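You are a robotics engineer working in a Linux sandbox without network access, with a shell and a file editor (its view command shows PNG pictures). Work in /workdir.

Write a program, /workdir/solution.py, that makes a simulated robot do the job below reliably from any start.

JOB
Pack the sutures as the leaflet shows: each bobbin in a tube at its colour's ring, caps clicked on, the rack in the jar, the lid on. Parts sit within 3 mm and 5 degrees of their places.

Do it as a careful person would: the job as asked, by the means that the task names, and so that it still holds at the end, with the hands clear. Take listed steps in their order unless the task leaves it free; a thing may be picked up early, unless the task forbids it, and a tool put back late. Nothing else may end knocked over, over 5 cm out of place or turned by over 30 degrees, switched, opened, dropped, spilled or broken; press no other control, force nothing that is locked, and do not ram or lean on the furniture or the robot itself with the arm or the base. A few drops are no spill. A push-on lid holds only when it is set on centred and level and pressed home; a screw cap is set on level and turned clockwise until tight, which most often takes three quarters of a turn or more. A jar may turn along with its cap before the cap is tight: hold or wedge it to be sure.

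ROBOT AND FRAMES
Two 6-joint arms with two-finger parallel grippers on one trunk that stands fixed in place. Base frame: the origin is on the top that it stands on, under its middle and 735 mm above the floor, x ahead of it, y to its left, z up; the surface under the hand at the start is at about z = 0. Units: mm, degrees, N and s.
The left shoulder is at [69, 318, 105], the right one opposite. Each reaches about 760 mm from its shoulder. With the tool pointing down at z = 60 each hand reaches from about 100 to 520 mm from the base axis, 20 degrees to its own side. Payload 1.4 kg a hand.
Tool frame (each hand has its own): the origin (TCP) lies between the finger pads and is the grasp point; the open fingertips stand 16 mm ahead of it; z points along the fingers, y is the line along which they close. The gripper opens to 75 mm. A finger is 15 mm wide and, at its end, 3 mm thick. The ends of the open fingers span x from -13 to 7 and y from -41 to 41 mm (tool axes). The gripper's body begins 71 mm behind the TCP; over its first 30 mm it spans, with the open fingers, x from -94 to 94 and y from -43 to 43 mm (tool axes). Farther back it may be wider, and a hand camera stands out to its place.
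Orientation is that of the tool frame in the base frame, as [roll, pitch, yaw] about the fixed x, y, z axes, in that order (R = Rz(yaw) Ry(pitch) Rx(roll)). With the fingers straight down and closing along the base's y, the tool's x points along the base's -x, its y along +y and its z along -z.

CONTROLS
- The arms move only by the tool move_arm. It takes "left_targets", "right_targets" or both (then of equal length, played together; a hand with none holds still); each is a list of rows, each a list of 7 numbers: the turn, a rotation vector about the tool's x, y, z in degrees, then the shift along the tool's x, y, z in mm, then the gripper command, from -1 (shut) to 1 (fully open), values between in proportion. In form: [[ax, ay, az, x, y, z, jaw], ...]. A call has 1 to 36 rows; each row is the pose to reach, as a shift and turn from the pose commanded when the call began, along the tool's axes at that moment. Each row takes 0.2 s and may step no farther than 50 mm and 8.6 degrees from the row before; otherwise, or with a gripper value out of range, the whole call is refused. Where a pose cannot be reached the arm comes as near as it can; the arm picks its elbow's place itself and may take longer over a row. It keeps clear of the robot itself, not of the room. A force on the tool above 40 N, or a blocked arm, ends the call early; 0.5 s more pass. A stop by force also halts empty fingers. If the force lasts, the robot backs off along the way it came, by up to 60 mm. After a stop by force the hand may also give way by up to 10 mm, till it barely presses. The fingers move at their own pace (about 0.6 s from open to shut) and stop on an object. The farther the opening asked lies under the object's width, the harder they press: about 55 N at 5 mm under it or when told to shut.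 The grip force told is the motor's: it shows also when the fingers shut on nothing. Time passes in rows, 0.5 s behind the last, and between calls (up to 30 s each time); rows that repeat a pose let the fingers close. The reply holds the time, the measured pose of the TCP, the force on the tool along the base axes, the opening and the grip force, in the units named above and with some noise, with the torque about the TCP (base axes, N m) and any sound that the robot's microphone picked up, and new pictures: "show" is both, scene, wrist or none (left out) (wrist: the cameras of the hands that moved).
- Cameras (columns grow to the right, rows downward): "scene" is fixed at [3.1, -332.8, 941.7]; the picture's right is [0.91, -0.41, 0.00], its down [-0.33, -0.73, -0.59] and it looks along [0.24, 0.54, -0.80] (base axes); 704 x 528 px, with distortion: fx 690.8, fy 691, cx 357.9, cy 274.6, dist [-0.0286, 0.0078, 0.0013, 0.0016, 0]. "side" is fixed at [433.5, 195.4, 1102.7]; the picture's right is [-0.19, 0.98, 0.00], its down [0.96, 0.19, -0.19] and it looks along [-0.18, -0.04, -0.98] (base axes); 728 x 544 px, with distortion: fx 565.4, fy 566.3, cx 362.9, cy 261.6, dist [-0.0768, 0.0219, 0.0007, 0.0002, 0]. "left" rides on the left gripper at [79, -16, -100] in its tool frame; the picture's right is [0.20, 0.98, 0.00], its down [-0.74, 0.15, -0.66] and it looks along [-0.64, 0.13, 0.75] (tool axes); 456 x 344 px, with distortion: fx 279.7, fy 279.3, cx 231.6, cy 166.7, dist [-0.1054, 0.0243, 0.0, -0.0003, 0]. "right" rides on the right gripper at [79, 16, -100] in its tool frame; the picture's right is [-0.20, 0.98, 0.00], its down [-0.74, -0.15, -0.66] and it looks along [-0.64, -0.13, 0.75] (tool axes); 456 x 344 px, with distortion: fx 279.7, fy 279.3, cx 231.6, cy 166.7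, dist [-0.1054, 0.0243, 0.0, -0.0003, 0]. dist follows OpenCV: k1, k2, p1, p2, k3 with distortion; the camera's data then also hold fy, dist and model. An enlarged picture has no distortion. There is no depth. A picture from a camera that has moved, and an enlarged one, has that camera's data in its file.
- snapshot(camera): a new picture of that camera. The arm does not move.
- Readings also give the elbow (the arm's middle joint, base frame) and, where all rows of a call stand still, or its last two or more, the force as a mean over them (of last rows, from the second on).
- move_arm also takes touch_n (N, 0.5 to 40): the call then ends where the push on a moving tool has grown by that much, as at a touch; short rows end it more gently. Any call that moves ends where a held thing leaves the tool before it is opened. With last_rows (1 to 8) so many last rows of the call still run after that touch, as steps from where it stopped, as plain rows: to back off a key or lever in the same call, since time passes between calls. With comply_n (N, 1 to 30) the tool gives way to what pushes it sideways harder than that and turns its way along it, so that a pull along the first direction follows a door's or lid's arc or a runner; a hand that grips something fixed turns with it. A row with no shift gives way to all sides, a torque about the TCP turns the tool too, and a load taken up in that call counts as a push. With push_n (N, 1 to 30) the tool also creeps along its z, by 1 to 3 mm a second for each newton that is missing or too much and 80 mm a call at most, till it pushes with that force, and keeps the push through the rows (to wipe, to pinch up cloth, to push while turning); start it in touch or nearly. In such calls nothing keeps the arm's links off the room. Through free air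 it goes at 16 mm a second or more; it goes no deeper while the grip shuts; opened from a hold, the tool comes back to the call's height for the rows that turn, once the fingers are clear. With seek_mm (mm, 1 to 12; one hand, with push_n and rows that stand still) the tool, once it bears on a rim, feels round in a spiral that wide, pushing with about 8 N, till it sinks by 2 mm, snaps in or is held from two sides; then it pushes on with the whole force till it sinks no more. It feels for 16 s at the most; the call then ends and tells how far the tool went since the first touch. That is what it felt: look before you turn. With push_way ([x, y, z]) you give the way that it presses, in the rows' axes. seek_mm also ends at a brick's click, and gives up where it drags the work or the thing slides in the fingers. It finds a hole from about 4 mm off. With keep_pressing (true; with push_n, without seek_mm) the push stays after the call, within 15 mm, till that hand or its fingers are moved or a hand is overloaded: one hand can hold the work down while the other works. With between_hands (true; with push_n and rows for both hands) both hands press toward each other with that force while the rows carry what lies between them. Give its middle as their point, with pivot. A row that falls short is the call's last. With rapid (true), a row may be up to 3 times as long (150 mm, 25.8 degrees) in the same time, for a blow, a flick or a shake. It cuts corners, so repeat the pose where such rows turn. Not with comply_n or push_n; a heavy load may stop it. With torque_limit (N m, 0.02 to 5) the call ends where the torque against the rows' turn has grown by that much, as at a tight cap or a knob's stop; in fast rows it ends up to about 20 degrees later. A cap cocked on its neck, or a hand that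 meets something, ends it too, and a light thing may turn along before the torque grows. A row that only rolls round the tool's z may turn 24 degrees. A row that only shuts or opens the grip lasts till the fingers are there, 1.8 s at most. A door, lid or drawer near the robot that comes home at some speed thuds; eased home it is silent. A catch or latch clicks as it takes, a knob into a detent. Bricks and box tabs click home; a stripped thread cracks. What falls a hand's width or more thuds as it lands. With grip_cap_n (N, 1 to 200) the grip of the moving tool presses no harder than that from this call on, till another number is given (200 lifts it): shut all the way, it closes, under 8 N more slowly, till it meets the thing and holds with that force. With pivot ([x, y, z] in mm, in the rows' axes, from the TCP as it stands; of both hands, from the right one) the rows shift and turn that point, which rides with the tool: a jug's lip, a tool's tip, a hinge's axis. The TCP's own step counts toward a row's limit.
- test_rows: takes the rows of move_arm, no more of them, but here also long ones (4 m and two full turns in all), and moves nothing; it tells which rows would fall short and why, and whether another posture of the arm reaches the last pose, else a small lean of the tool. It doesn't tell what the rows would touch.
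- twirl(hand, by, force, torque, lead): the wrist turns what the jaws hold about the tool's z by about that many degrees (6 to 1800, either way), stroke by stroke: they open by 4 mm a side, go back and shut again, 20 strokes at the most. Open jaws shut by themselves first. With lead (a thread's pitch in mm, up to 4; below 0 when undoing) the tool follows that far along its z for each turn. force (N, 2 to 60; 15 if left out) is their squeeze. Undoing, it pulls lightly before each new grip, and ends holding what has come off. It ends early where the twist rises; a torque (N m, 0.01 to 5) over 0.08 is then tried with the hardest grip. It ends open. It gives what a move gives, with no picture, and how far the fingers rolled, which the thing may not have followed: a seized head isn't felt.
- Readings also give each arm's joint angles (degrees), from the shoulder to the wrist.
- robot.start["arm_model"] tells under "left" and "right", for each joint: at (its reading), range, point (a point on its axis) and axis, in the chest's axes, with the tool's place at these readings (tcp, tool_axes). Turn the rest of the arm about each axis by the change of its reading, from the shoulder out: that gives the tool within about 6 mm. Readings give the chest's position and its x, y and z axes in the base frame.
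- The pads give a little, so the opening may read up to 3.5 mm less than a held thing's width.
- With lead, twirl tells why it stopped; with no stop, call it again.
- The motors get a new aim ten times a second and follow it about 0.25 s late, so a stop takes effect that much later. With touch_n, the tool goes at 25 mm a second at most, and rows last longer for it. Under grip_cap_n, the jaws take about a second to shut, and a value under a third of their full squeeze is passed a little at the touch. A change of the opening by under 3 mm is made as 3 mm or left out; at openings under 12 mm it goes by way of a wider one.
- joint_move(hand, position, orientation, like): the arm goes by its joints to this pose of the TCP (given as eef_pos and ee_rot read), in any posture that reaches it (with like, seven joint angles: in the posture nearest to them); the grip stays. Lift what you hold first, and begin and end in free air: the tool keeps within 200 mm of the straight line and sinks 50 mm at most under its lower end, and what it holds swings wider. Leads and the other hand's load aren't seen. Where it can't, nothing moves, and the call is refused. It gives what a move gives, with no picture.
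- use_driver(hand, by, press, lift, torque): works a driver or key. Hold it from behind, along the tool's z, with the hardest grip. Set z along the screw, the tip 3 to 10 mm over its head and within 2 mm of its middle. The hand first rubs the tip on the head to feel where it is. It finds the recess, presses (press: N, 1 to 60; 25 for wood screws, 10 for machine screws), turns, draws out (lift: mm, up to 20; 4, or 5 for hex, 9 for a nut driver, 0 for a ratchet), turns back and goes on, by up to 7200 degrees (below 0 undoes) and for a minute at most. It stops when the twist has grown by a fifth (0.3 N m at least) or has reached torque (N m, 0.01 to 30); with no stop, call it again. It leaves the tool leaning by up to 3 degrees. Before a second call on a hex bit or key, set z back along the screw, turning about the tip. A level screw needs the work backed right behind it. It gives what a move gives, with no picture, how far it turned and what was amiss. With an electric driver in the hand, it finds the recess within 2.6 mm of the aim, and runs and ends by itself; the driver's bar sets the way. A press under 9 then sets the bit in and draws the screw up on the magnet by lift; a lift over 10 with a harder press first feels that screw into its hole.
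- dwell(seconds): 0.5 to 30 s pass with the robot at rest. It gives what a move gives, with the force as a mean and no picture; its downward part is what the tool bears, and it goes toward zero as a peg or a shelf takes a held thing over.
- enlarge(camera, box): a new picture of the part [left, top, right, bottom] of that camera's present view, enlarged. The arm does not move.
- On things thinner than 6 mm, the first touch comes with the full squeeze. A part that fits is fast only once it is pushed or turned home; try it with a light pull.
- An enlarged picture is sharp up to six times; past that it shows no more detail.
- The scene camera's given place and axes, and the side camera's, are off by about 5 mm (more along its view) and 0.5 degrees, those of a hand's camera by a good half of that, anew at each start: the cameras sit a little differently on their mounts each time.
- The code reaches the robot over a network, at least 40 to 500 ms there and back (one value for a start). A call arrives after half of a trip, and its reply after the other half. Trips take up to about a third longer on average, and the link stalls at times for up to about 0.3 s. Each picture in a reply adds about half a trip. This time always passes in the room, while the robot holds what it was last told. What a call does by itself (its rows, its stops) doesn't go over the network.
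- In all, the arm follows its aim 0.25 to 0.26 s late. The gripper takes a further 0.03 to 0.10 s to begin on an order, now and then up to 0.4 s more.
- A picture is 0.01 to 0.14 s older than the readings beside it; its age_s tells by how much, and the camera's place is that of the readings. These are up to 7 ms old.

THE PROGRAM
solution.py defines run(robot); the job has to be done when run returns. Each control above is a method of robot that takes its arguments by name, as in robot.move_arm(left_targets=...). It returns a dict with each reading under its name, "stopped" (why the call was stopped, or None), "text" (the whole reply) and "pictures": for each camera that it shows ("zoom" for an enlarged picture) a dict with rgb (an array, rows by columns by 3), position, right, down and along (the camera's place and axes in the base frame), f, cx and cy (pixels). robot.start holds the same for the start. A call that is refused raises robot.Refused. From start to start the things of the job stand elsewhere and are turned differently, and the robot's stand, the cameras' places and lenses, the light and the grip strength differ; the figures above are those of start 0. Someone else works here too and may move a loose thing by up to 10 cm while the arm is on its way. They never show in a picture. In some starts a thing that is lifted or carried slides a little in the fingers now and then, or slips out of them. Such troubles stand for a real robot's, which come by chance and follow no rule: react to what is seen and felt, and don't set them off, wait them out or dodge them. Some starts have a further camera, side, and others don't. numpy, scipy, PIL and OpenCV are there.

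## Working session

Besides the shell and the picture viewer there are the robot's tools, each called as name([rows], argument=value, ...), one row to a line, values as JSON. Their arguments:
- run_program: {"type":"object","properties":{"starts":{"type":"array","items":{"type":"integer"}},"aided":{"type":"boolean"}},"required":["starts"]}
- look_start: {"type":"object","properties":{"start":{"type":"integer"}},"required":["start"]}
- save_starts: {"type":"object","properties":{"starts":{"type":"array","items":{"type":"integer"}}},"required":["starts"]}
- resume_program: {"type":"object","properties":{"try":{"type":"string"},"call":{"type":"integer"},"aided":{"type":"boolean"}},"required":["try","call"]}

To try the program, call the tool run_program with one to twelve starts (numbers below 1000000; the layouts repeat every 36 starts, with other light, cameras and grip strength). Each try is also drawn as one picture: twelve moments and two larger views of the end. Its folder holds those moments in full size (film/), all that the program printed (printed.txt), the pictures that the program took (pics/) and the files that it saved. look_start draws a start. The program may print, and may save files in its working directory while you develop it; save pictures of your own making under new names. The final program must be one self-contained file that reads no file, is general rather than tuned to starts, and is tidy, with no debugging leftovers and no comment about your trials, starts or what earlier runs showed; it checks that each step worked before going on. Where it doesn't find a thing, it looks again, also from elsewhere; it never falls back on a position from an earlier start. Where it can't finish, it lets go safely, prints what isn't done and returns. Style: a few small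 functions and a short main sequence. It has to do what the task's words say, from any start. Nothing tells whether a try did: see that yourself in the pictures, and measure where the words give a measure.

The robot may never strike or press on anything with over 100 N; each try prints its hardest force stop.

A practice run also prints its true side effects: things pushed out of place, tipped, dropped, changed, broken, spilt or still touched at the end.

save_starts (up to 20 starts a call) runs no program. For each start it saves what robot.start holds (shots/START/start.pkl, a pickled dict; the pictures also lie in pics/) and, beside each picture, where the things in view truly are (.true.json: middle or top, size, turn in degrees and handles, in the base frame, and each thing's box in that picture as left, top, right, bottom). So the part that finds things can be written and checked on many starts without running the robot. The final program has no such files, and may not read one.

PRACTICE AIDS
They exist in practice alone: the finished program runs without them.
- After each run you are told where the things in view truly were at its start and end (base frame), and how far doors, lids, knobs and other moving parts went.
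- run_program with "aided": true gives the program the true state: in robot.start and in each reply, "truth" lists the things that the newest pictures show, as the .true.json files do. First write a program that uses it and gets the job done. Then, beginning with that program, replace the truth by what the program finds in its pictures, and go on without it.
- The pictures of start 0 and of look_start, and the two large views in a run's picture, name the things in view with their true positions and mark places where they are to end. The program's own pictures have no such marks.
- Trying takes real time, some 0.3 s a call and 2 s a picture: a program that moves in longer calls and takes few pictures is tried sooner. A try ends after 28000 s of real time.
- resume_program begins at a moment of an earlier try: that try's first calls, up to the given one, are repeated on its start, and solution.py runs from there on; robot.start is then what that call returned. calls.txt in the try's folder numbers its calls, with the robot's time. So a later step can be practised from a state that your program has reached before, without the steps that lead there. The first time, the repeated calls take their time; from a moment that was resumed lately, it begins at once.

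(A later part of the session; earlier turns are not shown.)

run_program(starts=[225,226,227,228,229,230,231,232,233,234,235,236])

```text
start 225: the program ran to its end; ended at 1212 s after 652 calls; force stops 0; side effects: none; picture: runs/034_start225/film.png
truly, at the start (base frame, mm): tube rack middle [206.0, 200.0, 59.0], turned 154.0 degrees; suture tube middle [358.0, 418.0, 41.0], turned 10.0 degrees; suture bobbin middle [236.0, 382.0, 35.0], turned 8.0 degrees; suture tube middle [365.0, 379.0, 41.0], turned 10.0 degrees; suture bobbin middle [220.0, 501.0, 35.0], turned 8.0 degrees; suture tube middle [372.0, 339.0, 41.0], turned 10.0 degrees; suture bobbin middle [246.0, 303.0, 35.0], turned 8.0 degrees; suture tube middle [379.0, 300.0, 41.0], turned 10.0 degrees; suture bobbin middle [225.0, 461.0, 35.0], turned 8.0 degrees; suture tube middle [385.0, 260.0, 41.0], turned 10.0 degrees; suture bobbin middle [241.0, 342.0, 35.0], turned 8.0 degrees; suture tube middle [392.0, 221.0, 41.0], turned 10.0 degrees; suture bobbin middle [230.0, 422.0, 35.0], turned 8.0 degrees; soaking jar middle [451.0, -133.0, 67.0], turned -167.0 degrees; steel lid middle [379.0, 111.0, 19.0], turned -8.0 degrees; tube cap middle [200.0, 42.0, 12.0], turned -25.0 degrees
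truly, at the end (base frame, mm): tube rack middle [452.0, -132.0, 64.0], turned 103.0 degrees; suture tube middle [483.0, -125.0, 45.0], turned -150.0 degrees; suture tube middle [431.0, -109.0, 45.0], turned -61.0 degrees; suture bobbin middle [462.0, -102.0, 43.0], turned 173.0 degrees; suture tube middle [462.0, -102.0, 45.0], turned -141.0 degrees; suture bobbin middle [432.0, -109.0, 43.0], turned -80.0 degrees; suture tube middle [474.0, -155.0, 45.0], turned -11.0 degrees; suture bobbin middle [422.0, -139.0, 43.0], turned -123.0 degrees; suture tube middle [443.0, -162.0, 45.0], turned -34.0 degrees; suture tube middle [422.0, -139.0, 45.0], turned -101.0 degrees; suture bobbin middle [474.0, -155.0, 43.0], turned 156.0 degrees; soaking jar middle [451.0, -133.0, 67.0], turned -167.0 degrees; steel lid middle [452.0, -133.0, 145.0], turned -32.0 degrees; tube cap middle [462.0, -102.0, 78.0], turned -75.0 degrees; tube cap middle [474.0, -155.0, 78.0], turned -45.0 degrees; tube cap middle [443.0, -162.0, 78.0], turned -94.0 degrees

start 226: the program ran to its end; ended at 1260 s after 683 calls; force stops 0; side effects: none; picture: runs/034_start226/film.png
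truly, at the start (base frame, mm): tube rack middle [291.0, 210.0, 59.0], turned -107.0 degrees; suture tube middle [469.0, 439.0, 41.0], turned -20.0 degrees; suture bobbin middle [174.0, 357.0, 35.0], turned 7.0 degrees; suture tube middle [455.0, 402.0, 41.0], turned -20.0 degrees; suture bobbin middle [160.0, 476.0, 35.0], turned 7.0 degrees; suture tube middle [442.0, 364.0, 41.0], turned -20.0 degrees; suture bobbin middle [184.0, 278.0, 35.0], turned 7.0 degrees; suture tube middle [429.0, 326.0, 41.0], turned -20.0 degrees; suture bobbin middle [165.0, 437.0, 35.0], turned 7.0 degrees; suture tube middle [415.0, 289.0, 41.0], turned -20.0 degrees; suture bobbin middle [179.0, 318.0, 35.0], turned 7.0 degrees; suture tube middle [402.0, 251.0, 41.0], turned -20.0 degrees; suture bobbin middle [170.0, 397.0, 35.0], turned 7.0 degrees; soaking jar middle [435.0, -129.0, 67.0], turned 97.0 degrees; steel lid middle [436.0, 22.0, 19.0], turned -85.0 degrees; tube cap middle [240.0, 34.0, 12.0], turned 6.0 degrees
truly, at the end (base frame, mm): tube rack middle [436.0, -130.0, 64.0], turned -157.0 degrees; suture tube middle [404.0, -126.0, 45.0], turned -60.0 degrees; suture bobbin middle [423.0, -102.0, 43.0], turned -128.0 degrees; suture tube middle [454.0, -105.0, 45.0], turned -109.0 degrees; suture bobbin middle [403.0, -126.0, 43.0], turned -157.0 degrees; suture tube middle [423.0, -101.0, 45.0], turned -80.0 degrees; suture bobbin middle [416.0, -154.0, 43.0], turned -109.0 degrees; suture tube middle [416.0, -154.0, 45.0], turned -97.0 degrees; suture bobbin middle [449.0, -159.0, 43.0], turned -98.0 degrees; suture tube middle [448.0, -159.0, 45.0], turned -28.0 degrees; suture tube middle [467.0, -134.0, 45.0], turned 21.0 degrees; suture bobbin middle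 [455.0, -105.0, 43.0], turned -175.0 degrees; soaking jar middle [435.0, -129.0, 67.0], turned 97.0 degrees; steel lid middle [434.0, -130.0, 145.0], turned -105.0 degrees; tube cap middle [454.0, -105.0, 78.0], turned 76.0 degrees; tube cap middle [448.0, -159.0, 78.0], turned -44.0 degrees

start 227: the program ran to its end; ended at 1217 s after 734 calls; force stops 0; side effects: none; picture: runs/034_start227/film.png
truly, at the start (base frame, mm): tube rack middle [202.0, 181.0, 59.0], turned 107.0 degrees; suture tube middle [341.0, 488.0, 41.0], turned -8.0 degrees; suture bobbin middle [215.0, 367.0, 35.0], turned 8.0 degrees; suture tube middle [335.0, 448.0, 41.0], turned -8.0 degrees; suture bobbin middle [198.0, 486.0, 35.0], turned 8.0 degrees; suture tube middle [330.0, 409.0, 41.0], turned -8.0 degrees; suture bobbin middle [226.0, 288.0, 35.0], turned 8.0 degrees; suture tube middle [324.0, 369.0, 41.0], turned -8.0 degrees; suture bobbin middle [204.0, 447.0, 35.0], turned 8.0 degrees; suture tube middle [319.0, 330.0, 41.0], turned -8.0 degrees; suture bobbin middle [220.0, 328.0, 35.0], turned 8.0 degrees; suture tube middle [313.0, 290.0, 41.0], turned -8.0 degrees; suture bobbin middle [209.0, 407.0, 35.0], turned 8.0 degrees; soaking jar middle [465.0, -167.0, 67.0], turned -134.0 degrees; steel lid middle [368.0, 46.0, 19.0], turned -2.0 degrees; tube cap middle [184.0, 29.0, 12.0], turned -11.0 degrees
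truly, at the end (base frame, mm): tube rack middle [466.0, -168.0, 64.0], turned 56.0 degrees; suture tube middle [441.0, -150.0, 45.0], turned -76.0 degrees; suture bobbin middle [492.0, -186.0, 43.0], turned -172.0 degrees; suture tube middle [494.0, -154.0, 45.0], turned -179.0 degrees; suture bobbin middle [495.0, -154.0, 43.0], turned -122.0 degrees; suture tube middle [469.0, -137.0, 45.0], turned -69.0 degrees; suture bobbin middle [468.0, -136.0, 43.0], turned -82.0 degrees; suture tube middle [464.0, -200.0, 45.0], turned -77.0 degrees; suture bobbin middle [441.0, -151.0, 43.0], turned -121.0 degrees; suture tube middle [492.0, -186.0, 45.0], turned -9.0 degrees; suture bobbin middle [439.0, -182.0, 43.0], turned -79.0 degrees; suture tube middle [438.0, -182.0, 45.0], turned -128.0 degrees; suture bobbin middle [465.0, -200.0, 43.0], turned -63.0 degrees; soaking jar middle [466.0, -167.0, 67.0], turned -134.0 degrees; steel lid middle [465.0, -168.0, 145.0], turned -31.0 degrees; tube cap middle [469.0, -137.0, 78.0], turned -31.0 degrees

start 228: the program ran to its end; ended at 1364 s after 689 calls; force stops 0; side effects: none; picture: runs/034_start228/film.png
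truly, at the start (base frame, mm): tube rack middle [228.0, 213.0, 59.0], turned 35.0 degrees; suture tube middle [386.0, 548.0, 41.0], turned 22.0 degrees; suture bobbin middle [282.0, 440.0, 35.0], turned 2.0 degrees; suture tube middle [401.0, 511.0, 41.0], turned 22.0 degrees; suture bobbin middle [278.0, 560.0, 35.0], turned 2.0 degrees; suture tube middle [416.0, 474.0, 41.0], turned 22.0 degrees; suture bobbin middle [284.0, 360.0, 35.0], turned 2.0 degrees; suture tube middle [431.0, 437.0, 41.0], turned 22.0 degrees; suture bobbin middle [280.0, 520.0, 35.0], turned 2.0 degrees; suture tube middle [446.0, 400.0, 41.0], turned 22.0 degrees; suture bobbin middle [283.0, 400.0, 35.0], turned 2.0 degrees; suture tube middle [461.0, 362.0, 41.0], turned 22.0 degrees; suture bobbin middle [281.0, 480.0, 35.0], turned 2.0 degrees; soaking jar middle [497.0, -124.0, 67.0], turned -160.0 degrees; steel lid middle [417.0, 77.0, 19.0], turned 6.0 degrees; tube cap middle [234.0, 72.0, 12.0], turned -33.0 degrees
truly, at the end (base frame, mm): tube rack middle [497.0, -123.0, 64.0], turned -16.0 degrees; suture tube middle [475.0, -101.0, 45.0], turned -68.0 degrees; suture bobbin middle [488.0, -153.0, 43.0], turned -97.0 degrees; suture tube middle [505.0, -93.0, 45.0], turned -118.0 degrees; suture bobbin middle [519.0, -146.0, 43.0], turned 148.0 degrees; suture tube middle [489.0, -153.0, 45.0], turned -78.0 degrees; suture bobbin middle [528.0, -116.0, 43.0], turned -99.0 degrees; suture tube middle [520.0, -146.0, 45.0], turned -17.0 degrees; suture bobbin middle [506.0, -93.0, 43.0], turned -164.0 degrees; suture tube middle [467.0, -131.0, 45.0], turned -139.0 degrees; suture bobbin middle [475.0, -101.0, 43.0], turned -86.0 degrees; suture tube middle [528.0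, -115.0, 45.0], turned -130.0 degrees; suture bobbin middle [467.0, -132.0, 43.0], turned -112.0 degrees; soaking jar middle [497.0, -123.0, 67.0], turned -160.0 degrees; steel lid middle [498.0, -122.0, 145.0], turned -23.0 degrees; tube cap middle [520.0, -146.0, 78.0], turned -73.0 degrees

start 229: the program ran to its end; ended at 1251 s after 736 calls; force stops 0; side effects: none; picture: runs/034_start229/film.png
truly, at the start (base frame, mm): tube rack middle [311.0, 179.0, 59.0], turned 130.0 degrees; suture tube middle [466.0, 427.0, 41.0], turned -2.0 degrees; suture bobbin middle [223.0, 384.0, 35.0], turned 10.0 degrees; suture tube middle [465.0, 387.0, 41.0], turned -2.0 degrees; suture bobbin middle [202.0, 502.0, 35.0], turned 10.0 degrees; suture tube middle [463.0, 347.0, 41.0], turned -2.0 degrees; suture bobbin middle [236.0, 305.0, 35.0], turned 10.0 degrees; suture tube middle [462.0, 307.0, 41.0], turned -2.0 degrees; suture bobbin middle [209.0, 463.0, 35.0], turned 10.0 degrees; suture tube middle [460.0, 267.0, 41.0], turned -2.0 degrees; suture bobbin middle [229.0, 345.0, 35.0], turned 10.0 degrees; suture tube middle [459.0, 227.0, 41.0], turned -2.0 degrees; suture bobbin middle [216.0, 424.0, 35.0], turned 10.0 degrees; soaking jar middle [439.0, -144.0, 67.0], turned 149.0 degrees; steel lid middle [415.0, 27.0, 19.0], turned -3.0 degrees; tube cap middle [181.0, 39.0, 12.0], turned -7.0 degrees
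truly, at the end (base frame, mm): tube rack middle [439.0, -143.0, 64.0], turned 90.0 degrees; suture tube middle [455.0, -116.0, 45.0], turned -99.0 degrees; suture bobbin middle [470.0, -143.0, 43.0], turned -135.0 degrees; suture tube middle [424.0, -117.0, 45.0], turned -60.0 degrees; suture bobbin middle [455.0, -115.0, 43.0], turned -169.0 degrees; suture tube middle [408.0, -143.0, 45.0], turned -29.0 degrees; suture bobbin middle [423.0, -116.0, 43.0], turned -79.0 degrees; suture tube middle [423.0, -171.0, 45.0], turned -90.0 degrees; suture bobbin middle [408.0, -144.0, 43.0], turned -139.0 degrees; suture tube middle [471.0, -144.0, 45.0], turned 28.0 degrees; suture bobbin middle [424.0, -171.0, 43.0], turned -39.0 degrees; suture tube middle [455.0, -171.0, 45.0], turned -21.0 degrees; suture bobbin middle [455.0, -171.0, 43.0], turned -48.0 degrees; soaking jar middle [439.0, -144.0, 67.0], turned 149.0 degrees; steel lid middle [439.0, -144.0, 145.0], turned -23.0 degrees; tube cap middle [455.0, -171.0, 78.0], turned -47.0 degrees

start 230: the program ran to its end; ended at 1522 s after 772 calls; force stops 0; side effects: none; picture: runs/034_start230/film.png
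truly, at the start (base frame, mm): tube rack middle [375.0, -89.0, 59.0], turned -1.0 degrees; suture tube middle [295.0, 150.0, 41.0], turned 49.0 degrees; suture bobbin middle [176.0, -133.0, 35.0], turned 16.0 degrees; suture tube middle [325.0, 124.0, 41.0], turned 49.0 degrees; suture bobbin middle [142.0, -18.0, 35.0], turned 16.0 degrees; suture tube middle [355.0, 97.0, 41.0], turned 49.0 degrees; suture bobbin middle [198.0, -210.0, 35.0], turned 16.0 degrees; suture tube middle [386.0, 71.0, 41.0], turned 49.0 degrees; suture bobbin middle [153.0, -57.0, 35.0], turned 16.0 degrees; suture tube middle [416.0, 45.0, 41.0], turned 49.0 degrees; suture bobbin middle [187.0, -172.0, 35.0], turned 16.0 degrees; suture tube middle [446.0, 18.0, 41.0], turned 49.0 degrees; suture bobbin middle [165.0, -95.0, 35.0], turned 16.0 degrees; soaking jar middle [718.0, -307.0, 67.0], turned -98.0 degrees; steel lid middle [552.0, -169.0, 19.0], turned 46.0 degrees; tube cap middle [441.0, -299.0, 12.0], turned 48.0 degrees
truly, at the end (base frame, mm): tube rack middle [372.0, -212.0, 64.0], turned -122.0 degrees; suture tube middle [371.0, -244.0, 45.0], turned 69.0 degrees; suture bobbin middle [345.0, -195.0, 43.0], turned 39.0 degrees; suture tube middle [373.0, -180.0, 45.0], turned -82.0 degrees; suture bobbin middle [344.0, -227.0, 43.0], turned -21.0 degrees; suture tube middle [346.0, -195.0, 45.0], turned -51.0 degrees; suture bobbin middle [371.0, -244.0, 43.0], turned 24.0 degrees; suture tube middle [399.0, -228.0, 45.0], turned -162.0 degrees; suture bobbin middle [399.0, -229.0, 43.0], turned 5.0 degrees; suture tube middle [344.0, -227.0, 45.0], turned -5.0 degrees; suture tube middle [400.0, -196.0, 45.0], turned -104.0 degrees; suture bobbin middle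 [373.0, -180.0, 43.0], turned -54.0 degrees; soaking jar middle [371.0, -212.0, 67.0], turned -98.0 degrees; steel lid middle [371.0, -213.0, 145.0], turned 16.0 degrees; tube cap middle [400.0, -196.0, 78.0], turned 37.0 degrees; tube cap middle [399.0, -228.0, 78.0], turned -23.0 degrees

start 231: the program ran to its end; ended at 1413 s after 720 calls; force stops 0; side effects: none; picture: runs/034_start231/film.png
truly, at the start (base frame, mm): tube rack middle [270.0, 199.0, 59.0], turned 4.0 degrees; suture tube middle [427.0, 564.0, 41.0], turned -13.0 degrees; suture bobbin middle [185.0, 406.0, 35.0], turned -15.0 degrees; suture tube middle [418.0, 525.0, 41.0], turned -13.0 degrees; suture bobbin middle [216.0, 522.0, 35.0], turned -15.0 degrees; suture tube middle [409.0, 487.0, 41.0], turned -13.0 degrees; suture bobbin middle [164.0, 329.0, 35.0], turned -15.0 degrees; suture tube middle [400.0, 448.0, 41.0], turned -13.0 degrees; suture bobbin middle [206.0, 483.0, 35.0], turned -15.0 degrees; suture tube middle [390.0, 409.0, 41.0], turned -13.0 degrees; suture bobbin middle [175.0, 368.0, 35.0], turned -15.0 degrees; suture tube middle [381.0, 370.0, 41.0], turned -13.0 degrees; suture bobbin middle [196.0, 445.0, 35.0], turned -15.0 degrees; soaking jar middle [402.0, -193.0, 67.0], turned 49.0 degrees; steel lid middle [426.0, 188.0, 19.0], turned -3.0 degrees; tube cap middle [163.0, 62.0, 12.0], turned -2.0 degrees
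truly, at the end (base frame, mm): tube rack middle [402.0, -193.0, 64.0], turned -47.0 degrees; suture tube middle [395.0, -163.0, 45.0], turned -134.0 degrees; suture bobbin middle [380.0, -216.0, 43.0], turned -128.0 degrees; suture tube middle [425.0, -172.0, 45.0], turned -151.0 degrees; suture bobbin middle [410.0, -224.0, 43.0], turned -116.0 degrees; suture tube middle [372.0, -185.0, 45.0], turned -95.0 degrees; suture bobbin middle [432.0, -202.0, 43.0], turned -150.0 degrees; suture tube middle [379.0, -215.0, 45.0], turned -114.0 degrees; suture bobbin middle [424.0, -171.0, 43.0], turned 159.0 degrees; suture tube middle [410.0, -224.0, 45.0], turned -43.0 degrees; suture bobbin middle [395.0, -163.0, 43.0], turned -159.0 degrees; suture tube middle [432.0, -202.0, 45.0], turned 15.0 degrees; suture bobbin middle [373.0, -185.0, 43.0], turned -116.0 degrees; soaking jar middle [402.0, -193.0, 67.0], turned 49.0 degrees; steel lid middle [402.0, -193.0, 145.0], turned -33.0 degrees; tube cap middle [432.0, -202.0, 78.0], turned 8.0 degrees

start 232: the program ran to its end; ended at 1227 s after 684 calls; force stops 0; side effects: none; picture: runs/034_start232/film.png
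truly, at the start (base frame, mm): tube rack middle [261.0, 110.0, 59.0], turned 32.0 degrees; suture tube middle [408.0, 469.0, 41.0], turned -10.0 degrees; suture bobbin middle [205.0, 319.0, 35.0], turned -7.0 degrees; suture tube middle [402.0, 429.0, 41.0], turned -10.0 degrees; suture bobbin middle [220.0, 438.0, 35.0], turned -7.0 degrees; suture tube middle [395.0, 390.0, 41.0], turned -10.0 degrees; suture bobbin middle [195.0, 240.0, 35.0], turned -7.0 degrees; suture tube middle [388.0, 350.0, 41.0], turned -10.0 degrees; suture bobbin middle [215.0, 398.0, 35.0], turned -7.0 degrees; suture tube middle [382.0, 311.0, 41.0], turned -10.0 degrees; suture bobbin middle [200.0, 279.0, 35.0], turned -7.0 degrees; suture tube middle [375.0, 271.0, 41.0], turned -10.0 degrees; suture bobbin middle [210.0, 359.0, 35.0], turned -7.0 degrees; soaking jar middle [465.0, -212.0, 67.0], turned 167.0 degrees; steel lid middle [434.0, 100.0, 19.0], turned 17.0 degrees; tube cap middle [176.0, -63.0, 12.0], turned 16.0 degrees
truly, at the end (base frame, mm): tube rack middle [466.0, -212.0, 64.0], turned -19.0 degrees; suture tube middle [446.0, -189.0, 45.0], turned -67.0 degrees; suture bobbin middle [456.0, -242.0, 43.0], turned -124.0 degrees; suture tube middle [476.0, -182.0, 45.0], turned -161.0 degrees; suture bobbin middle [487.0, -236.0, 43.0], turned 152.0 degrees; suture tube middle [497.0, -206.0, 45.0], turned 179.0 degrees; suture bobbin middle [497.0, -206.0, 43.0], turned -77.0 degrees; suture tube middle [456.0, -242.0, 45.0], turned -80.0 degrees; suture bobbin middle [476.0, -183.0, 43.0], turned -178.0 degrees; suture tube middle [436.0, -219.0, 45.0], turned -139.0 degrees; suture bobbin middle [446.0, -188.0, 43.0], turned -83.0 degrees; suture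 tube middle [487.0, -236.0, 45.0], turned -21.0 degrees; suture bobbin middle [436.0, -219.0, 43.0], turned -130.0 degrees; soaking jar middle [466.0, -212.0, 67.0], turned 167.0 degrees; steel lid middle [466.0, -213.0, 145.0], turned -23.0 degrees; tube cap middle [497.0, -206.0, 78.0], turned 46.0 degrees

start 233: the program ran to its end; ended at 1342 s after 786 calls; force stops 0; side effects: none; picture: runs/034_start233/film.png
truly, at the start (base frame, mm): tube rack middle [296.0, 131.0, 59.0], turned -138.0 degrees; suture tube middle [401.0, 436.0, 41.0], turned 25.0 degrees; suture bobbin middle [270.0, 333.0, 35.0], turned -24.0 degrees; suture tube middle [419.0, 400.0, 41.0], turned 25.0 degrees; suture bobbin middle [319.0, 443.0, 35.0], turned -24.0 degrees; suture tube middle [436.0, 364.0, 41.0], turned 25.0 degrees; suture bobbin middle [237.0, 260.0, 35.0], turned -24.0 degrees; suture tube middle [453.0, 328.0, 41.0], turned 25.0 degrees; suture bobbin middle [302.0, 406.0, 35.0], turned -24.0 degrees; suture tube middle [470.0, 292.0, 41.0], turned 25.0 degrees; suture bobbin middle [253.0, 297.0, 35.0], turned -24.0 degrees; suture tube middle [487.0, 256.0, 41.0], turned 25.0 degrees; suture bobbin middle [286.0, 370.0, 35.0], turned -24.0 degrees; soaking jar middle [470.0, -225.0, 67.0], turned 152.0 degrees; steel lid middle [446.0, 99.0, 19.0], turned -172.0 degrees; tube cap middle [221.0, -68.0, 12.0], turned 15.0 degrees
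truly, at the end (base frame, mm): tube rack middle [469.0, -225.0, 64.0], turned 171.0 degrees; suture tube middle [493.0, -246.0, 45.0], turned -5.0 degrees; suture bobbin middle [475.0, -193.0, 43.0], turned -143.0 degrees; suture tube middle [464.0, -256.0, 45.0], turned -55.0 degrees; suture bobbin middle [445.0, -206.0, 43.0], turned -101.0 degrees; suture tube middle [440.0, -237.0, 45.0], turned -16.0 degrees; suture bobbin middle [440.0, -236.0, 43.0], turned -105.0 degrees; suture tube middle [499.0, -215.0, 45.0], turned -97.0 degrees; suture bobbin middle [463.0, -256.0, 43.0], turned -129.0 degrees; suture tube middle [474.0, -194.0, 45.0], turned -97.0 degrees; suture bobbin middle [493.0, -245.0, 43.0], turned -172.0 degrees; suture tube middle [445.0, -205.0, 45.0], turned -55.0 degrees; suture bobbin middle [499.0, -215.0, 43.0], turned -148.0 degrees; soaking jar middle [470.0, -225.0, 67.0], turned 152.0 degrees; steel lid middle [471.0, -226.0, 145.0], turned 148.0 degrees; tube cap middle [493.0, -246.0, 78.0], turned 4.0 degrees

start 234: the program ran to its end; ended at 1243 s after 695 calls; force stops 0; side effects: none; picture: runs/034_start234/film.png
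truly, at the start (base frame, mm): tube rack middle [291.0, 237.0, 59.0], turned -90.0 degrees; suture tube middle [406.0, 562.0, 41.0], turned 11.0 degrees; suture bobbin middle [245.0, 409.0, 35.0], turned 18.0 degrees; suture tube middle [413.0, 523.0, 41.0], turned 11.0 degrees; suture bobbin middle [209.0, 524.0, 35.0], turned 18.0 degrees; suture tube middle [421.0, 484.0, 41.0], turned 11.0 degrees; suture bobbin middle [270.0, 333.0, 35.0], turned 18.0 degrees; suture tube middle [428.0, 444.0, 41.0], turned 11.0 degrees; suture bobbin middle [221.0, 485.0, 35.0], turned 18.0 degrees; suture tube middle [436.0, 405.0, 41.0], turned 11.0 degrees; suture bobbin middle [258.0, 371.0, 35.0], turned 18.0 degrees; suture tube middle [444.0, 366.0, 41.0], turned 11.0 degrees; suture bobbin middle [233.0, 447.0, 35.0], turned 18.0 degrees; soaking jar middle [530.0, -114.0, 67.0], turned 12.0 degrees; steel lid middle [365.0, 70.0, 19.0], turned -12.0 degrees; tube cap middle [177.0, 86.0, 12.0], turned -6.0 degrees
truly, at the end (base frame, mm): tube rack middle [529.0, -114.0, 64.0], turned -142.0 degrees; suture tube middle [510.0, -89.0, 45.0], turned -51.0 degrees; suture bobbin middle [510.0, -88.0, 43.0], turned -85.0 degrees; suture tube middle [541.0, -85.0, 45.0], turned -109.0 degrees; suture bobbin middle [498.0, -119.0, 43.0], turned -108.0 degrees; suture tube middle [498.0, -119.0, 45.0], turned -30.0 degrees; suture bobbin middle [518.0, -143.0, 43.0], turned -34.0 degrees; suture tube middle [560.0, -110.0, 45.0], turned -140.0 degrees; suture bobbin middle [549.0, -140.0, 43.0], turned -30.0 degrees; suture tube middle [518.0, -143.0, 45.0], turned -79.0 degrees; suture bobbin middle [560.0, -110.0, 43.0], turned -100.0 degrees; suture tube middle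 [549.0, -139.0, 45.0], turned -20.0 degrees; suture bobbin middle [541.0, -85.0, 43.0], turned -82.0 degrees; soaking jar middle [530.0, -114.0, 67.0], turned 12.0 degrees; steel lid middle [531.0, -113.0, 145.0], turned -41.0 degrees; tube cap middle [560.0, -110.0, 78.0], turned 95.0 degrees

start 235: the program ran to its end; ended at 1255 s after 709 calls; force stops 0; side effects: none; picture: runs/034_start235/film.png
truly, at the start (base frame, mm): tube rack middle [299.0, 217.0, 59.0], turned -110.0 degrees; suture tube middle [401.0, 574.0, 41.0], turned 0.0 degrees; suture bobbin middle [283.0, 395.0, 35.0], turned -5.0 degrees; suture tube middle [400.0, 534.0, 41.0], turned 0.0 degrees; suture bobbin middle [294.0, 515.0, 35.0], turned -5.0 degrees; suture tube middle [400.0, 494.0, 41.0], turned 0.0 degrees; suture bobbin middle [275.0, 315.0, 35.0], turned -5.0 degrees; suture tube middle [400.0, 454.0, 41.0], turned 0.0 degrees; suture bobbin middle [290.0, 475.0, 35.0], turned -5.0 degrees; suture tube middle [400.0, 414.0, 41.0], turned 0.0 degrees; suture bobbin middle [279.0, 355.0, 35.0], turned -5.0 degrees; suture tube middle [399.0, 374.0, 41.0], turned 0.0 degrees; suture bobbin middle [286.0, 435.0, 35.0], turned -5.0 degrees; soaking jar middle [484.0, -123.0, 67.0], turned 21.0 degrees; steel lid middle [417.0, 30.0, 19.0], turned 13.0 degrees; tube cap middle [152.0, 40.0, 12.0], turned 27.0 degrees
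truly, at the end (base frame, mm): tube rack middle [485.0, -123.0, 64.0], turned -149.0 degrees; suture tube middle [454.0, -123.0, 45.0], turned -60.0 degrees; suture bobbin middle [469.0, -96.0, 43.0], turned -88.0 degrees; suture tube middle [500.0, -95.0, 45.0], turned -101.0 degrees; suture bobbin middle [454.0, -123.0, 43.0], turned -111.0 degrees; suture tube middle [469.0, -96.0, 45.0], turned -69.0 degrees; suture bobbin middle [469.0, -150.0, 43.0], turned -41.0 degrees; suture tube middle [470.0, -150.0, 45.0], turned -90.0 degrees; suture bobbin middle [502.0, -150.0, 43.0], turned -53.0 degrees; suture tube middle [501.0, -150.0, 45.0], turned -31.0 degrees; suture bobbin middle [517.0, -122.0, 43.0], turned -104.0 degrees; suture tube middle [517.0, -122.0, 45.0], turned 30.0 degrees; suture bobbin middle [500.0, -94.0, 43.0], turned -57.0 degrees; soaking jar middle [484.0, -123.0, 67.0], turned 21.0 degrees; steel lid middle [483.0, -122.0, 145.0], turned -7.0 degrees; tube cap middle [501.0, -150.0, 78.0], turned -4.0 degrees

start 236: the program ran to its end; ended at 1145 s after 643 calls; force stops 0; side effects: none; picture: runs/034_start236/film.png
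truly, at the start (base frame, mm): tube rack middle [276.0, 155.0, 59.0], turned -97.0 degrees; suture tube middle [403.0, 434.0, 41.0], turned 5.0 degrees; suture bobbin middle [260.0, 359.0, 35.0], turned 11.0 degrees; suture tube middle [407.0, 394.0, 41.0], turned 5.0 degrees; suture bobbin middle [237.0, 477.0, 35.0], turned 11.0 degrees; suture tube middle [411.0, 355.0, 41.0], turned 5.0 degrees; suture bobbin middle [275.0, 280.0, 35.0], turned 11.0 degrees; suture tube middle [414.0, 315.0, 41.0], turned 5.0 degrees; suture bobbin middle [244.0, 437.0, 35.0], turned 11.0 degrees; suture tube middle [418.0, 275.0, 41.0], turned 5.0 degrees; suture bobbin middle [267.0, 320.0, 35.0], turned 11.0 degrees; suture tube middle [422.0, 235.0, 41.0], turned 5.0 degrees; suture bobbin middle [252.0, 398.0, 35.0], turned 11.0 degrees; soaking jar middle [378.0, -166.0, 67.0], turned 180.0 degrees; steel lid middle [417.0, 21.0, 19.0], turned 1.0 degrees; tube cap middle [210.0, 36.0, 12.0], turned -6.0 degrees
truly, at the end (base frame, mm): tube rack middle [379.0, -166.0, 64.0], turned -138.0 degrees; suture tube middle [349.0, -172.0, 45.0], turned -23.0 degrees; suture bobbin middle [358.0, -141.0, 43.0], turned -80.0 degrees; suture tube middle [410.0, -159.0, 45.0], turned -147.0 degrees; suture tube middle [388.0, -135.0, 45.0], turned -95.0 degrees; suture bobbin middle [371.0, -196.0, 43.0], turned -79.0 degrees; suture tube middle [401.0, -189.0, 45.0], turned -5.0 degrees; suture tube middle [370.0, -196.0, 45.0], turned -64.0 degrees; suture bobbin middle [409.0, -159.0, 43.0], turned -100.0 degrees; suture tube middle [358.0, -142.0, 45.0], turned -45.0 degrees; suture bobbin middle [387.0, -135.0, 43.0], turned -80.0 degrees; soaking jar middle [378.0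, -166.0, 67.0], turned 180.0 degrees; steel lid middle [378.0, -166.0, 145.0], turned -19.0 degrees; tube cap middle [410.0, -159.0, 78.0], turned 24.0 degrees; tube cap middle [358.0, -142.0, 78.0], turned -126.0 degrees; tube cap middle [349.0, -172.0, 78.0], turned -67.0 degrees
```

```bash
cd /workdir; cat runs/034_start2*/printed.txt; python dev/v4.py 034 225 226 227 228 229 230 231 232 233 234 235 236
```

```text
(no output)
```

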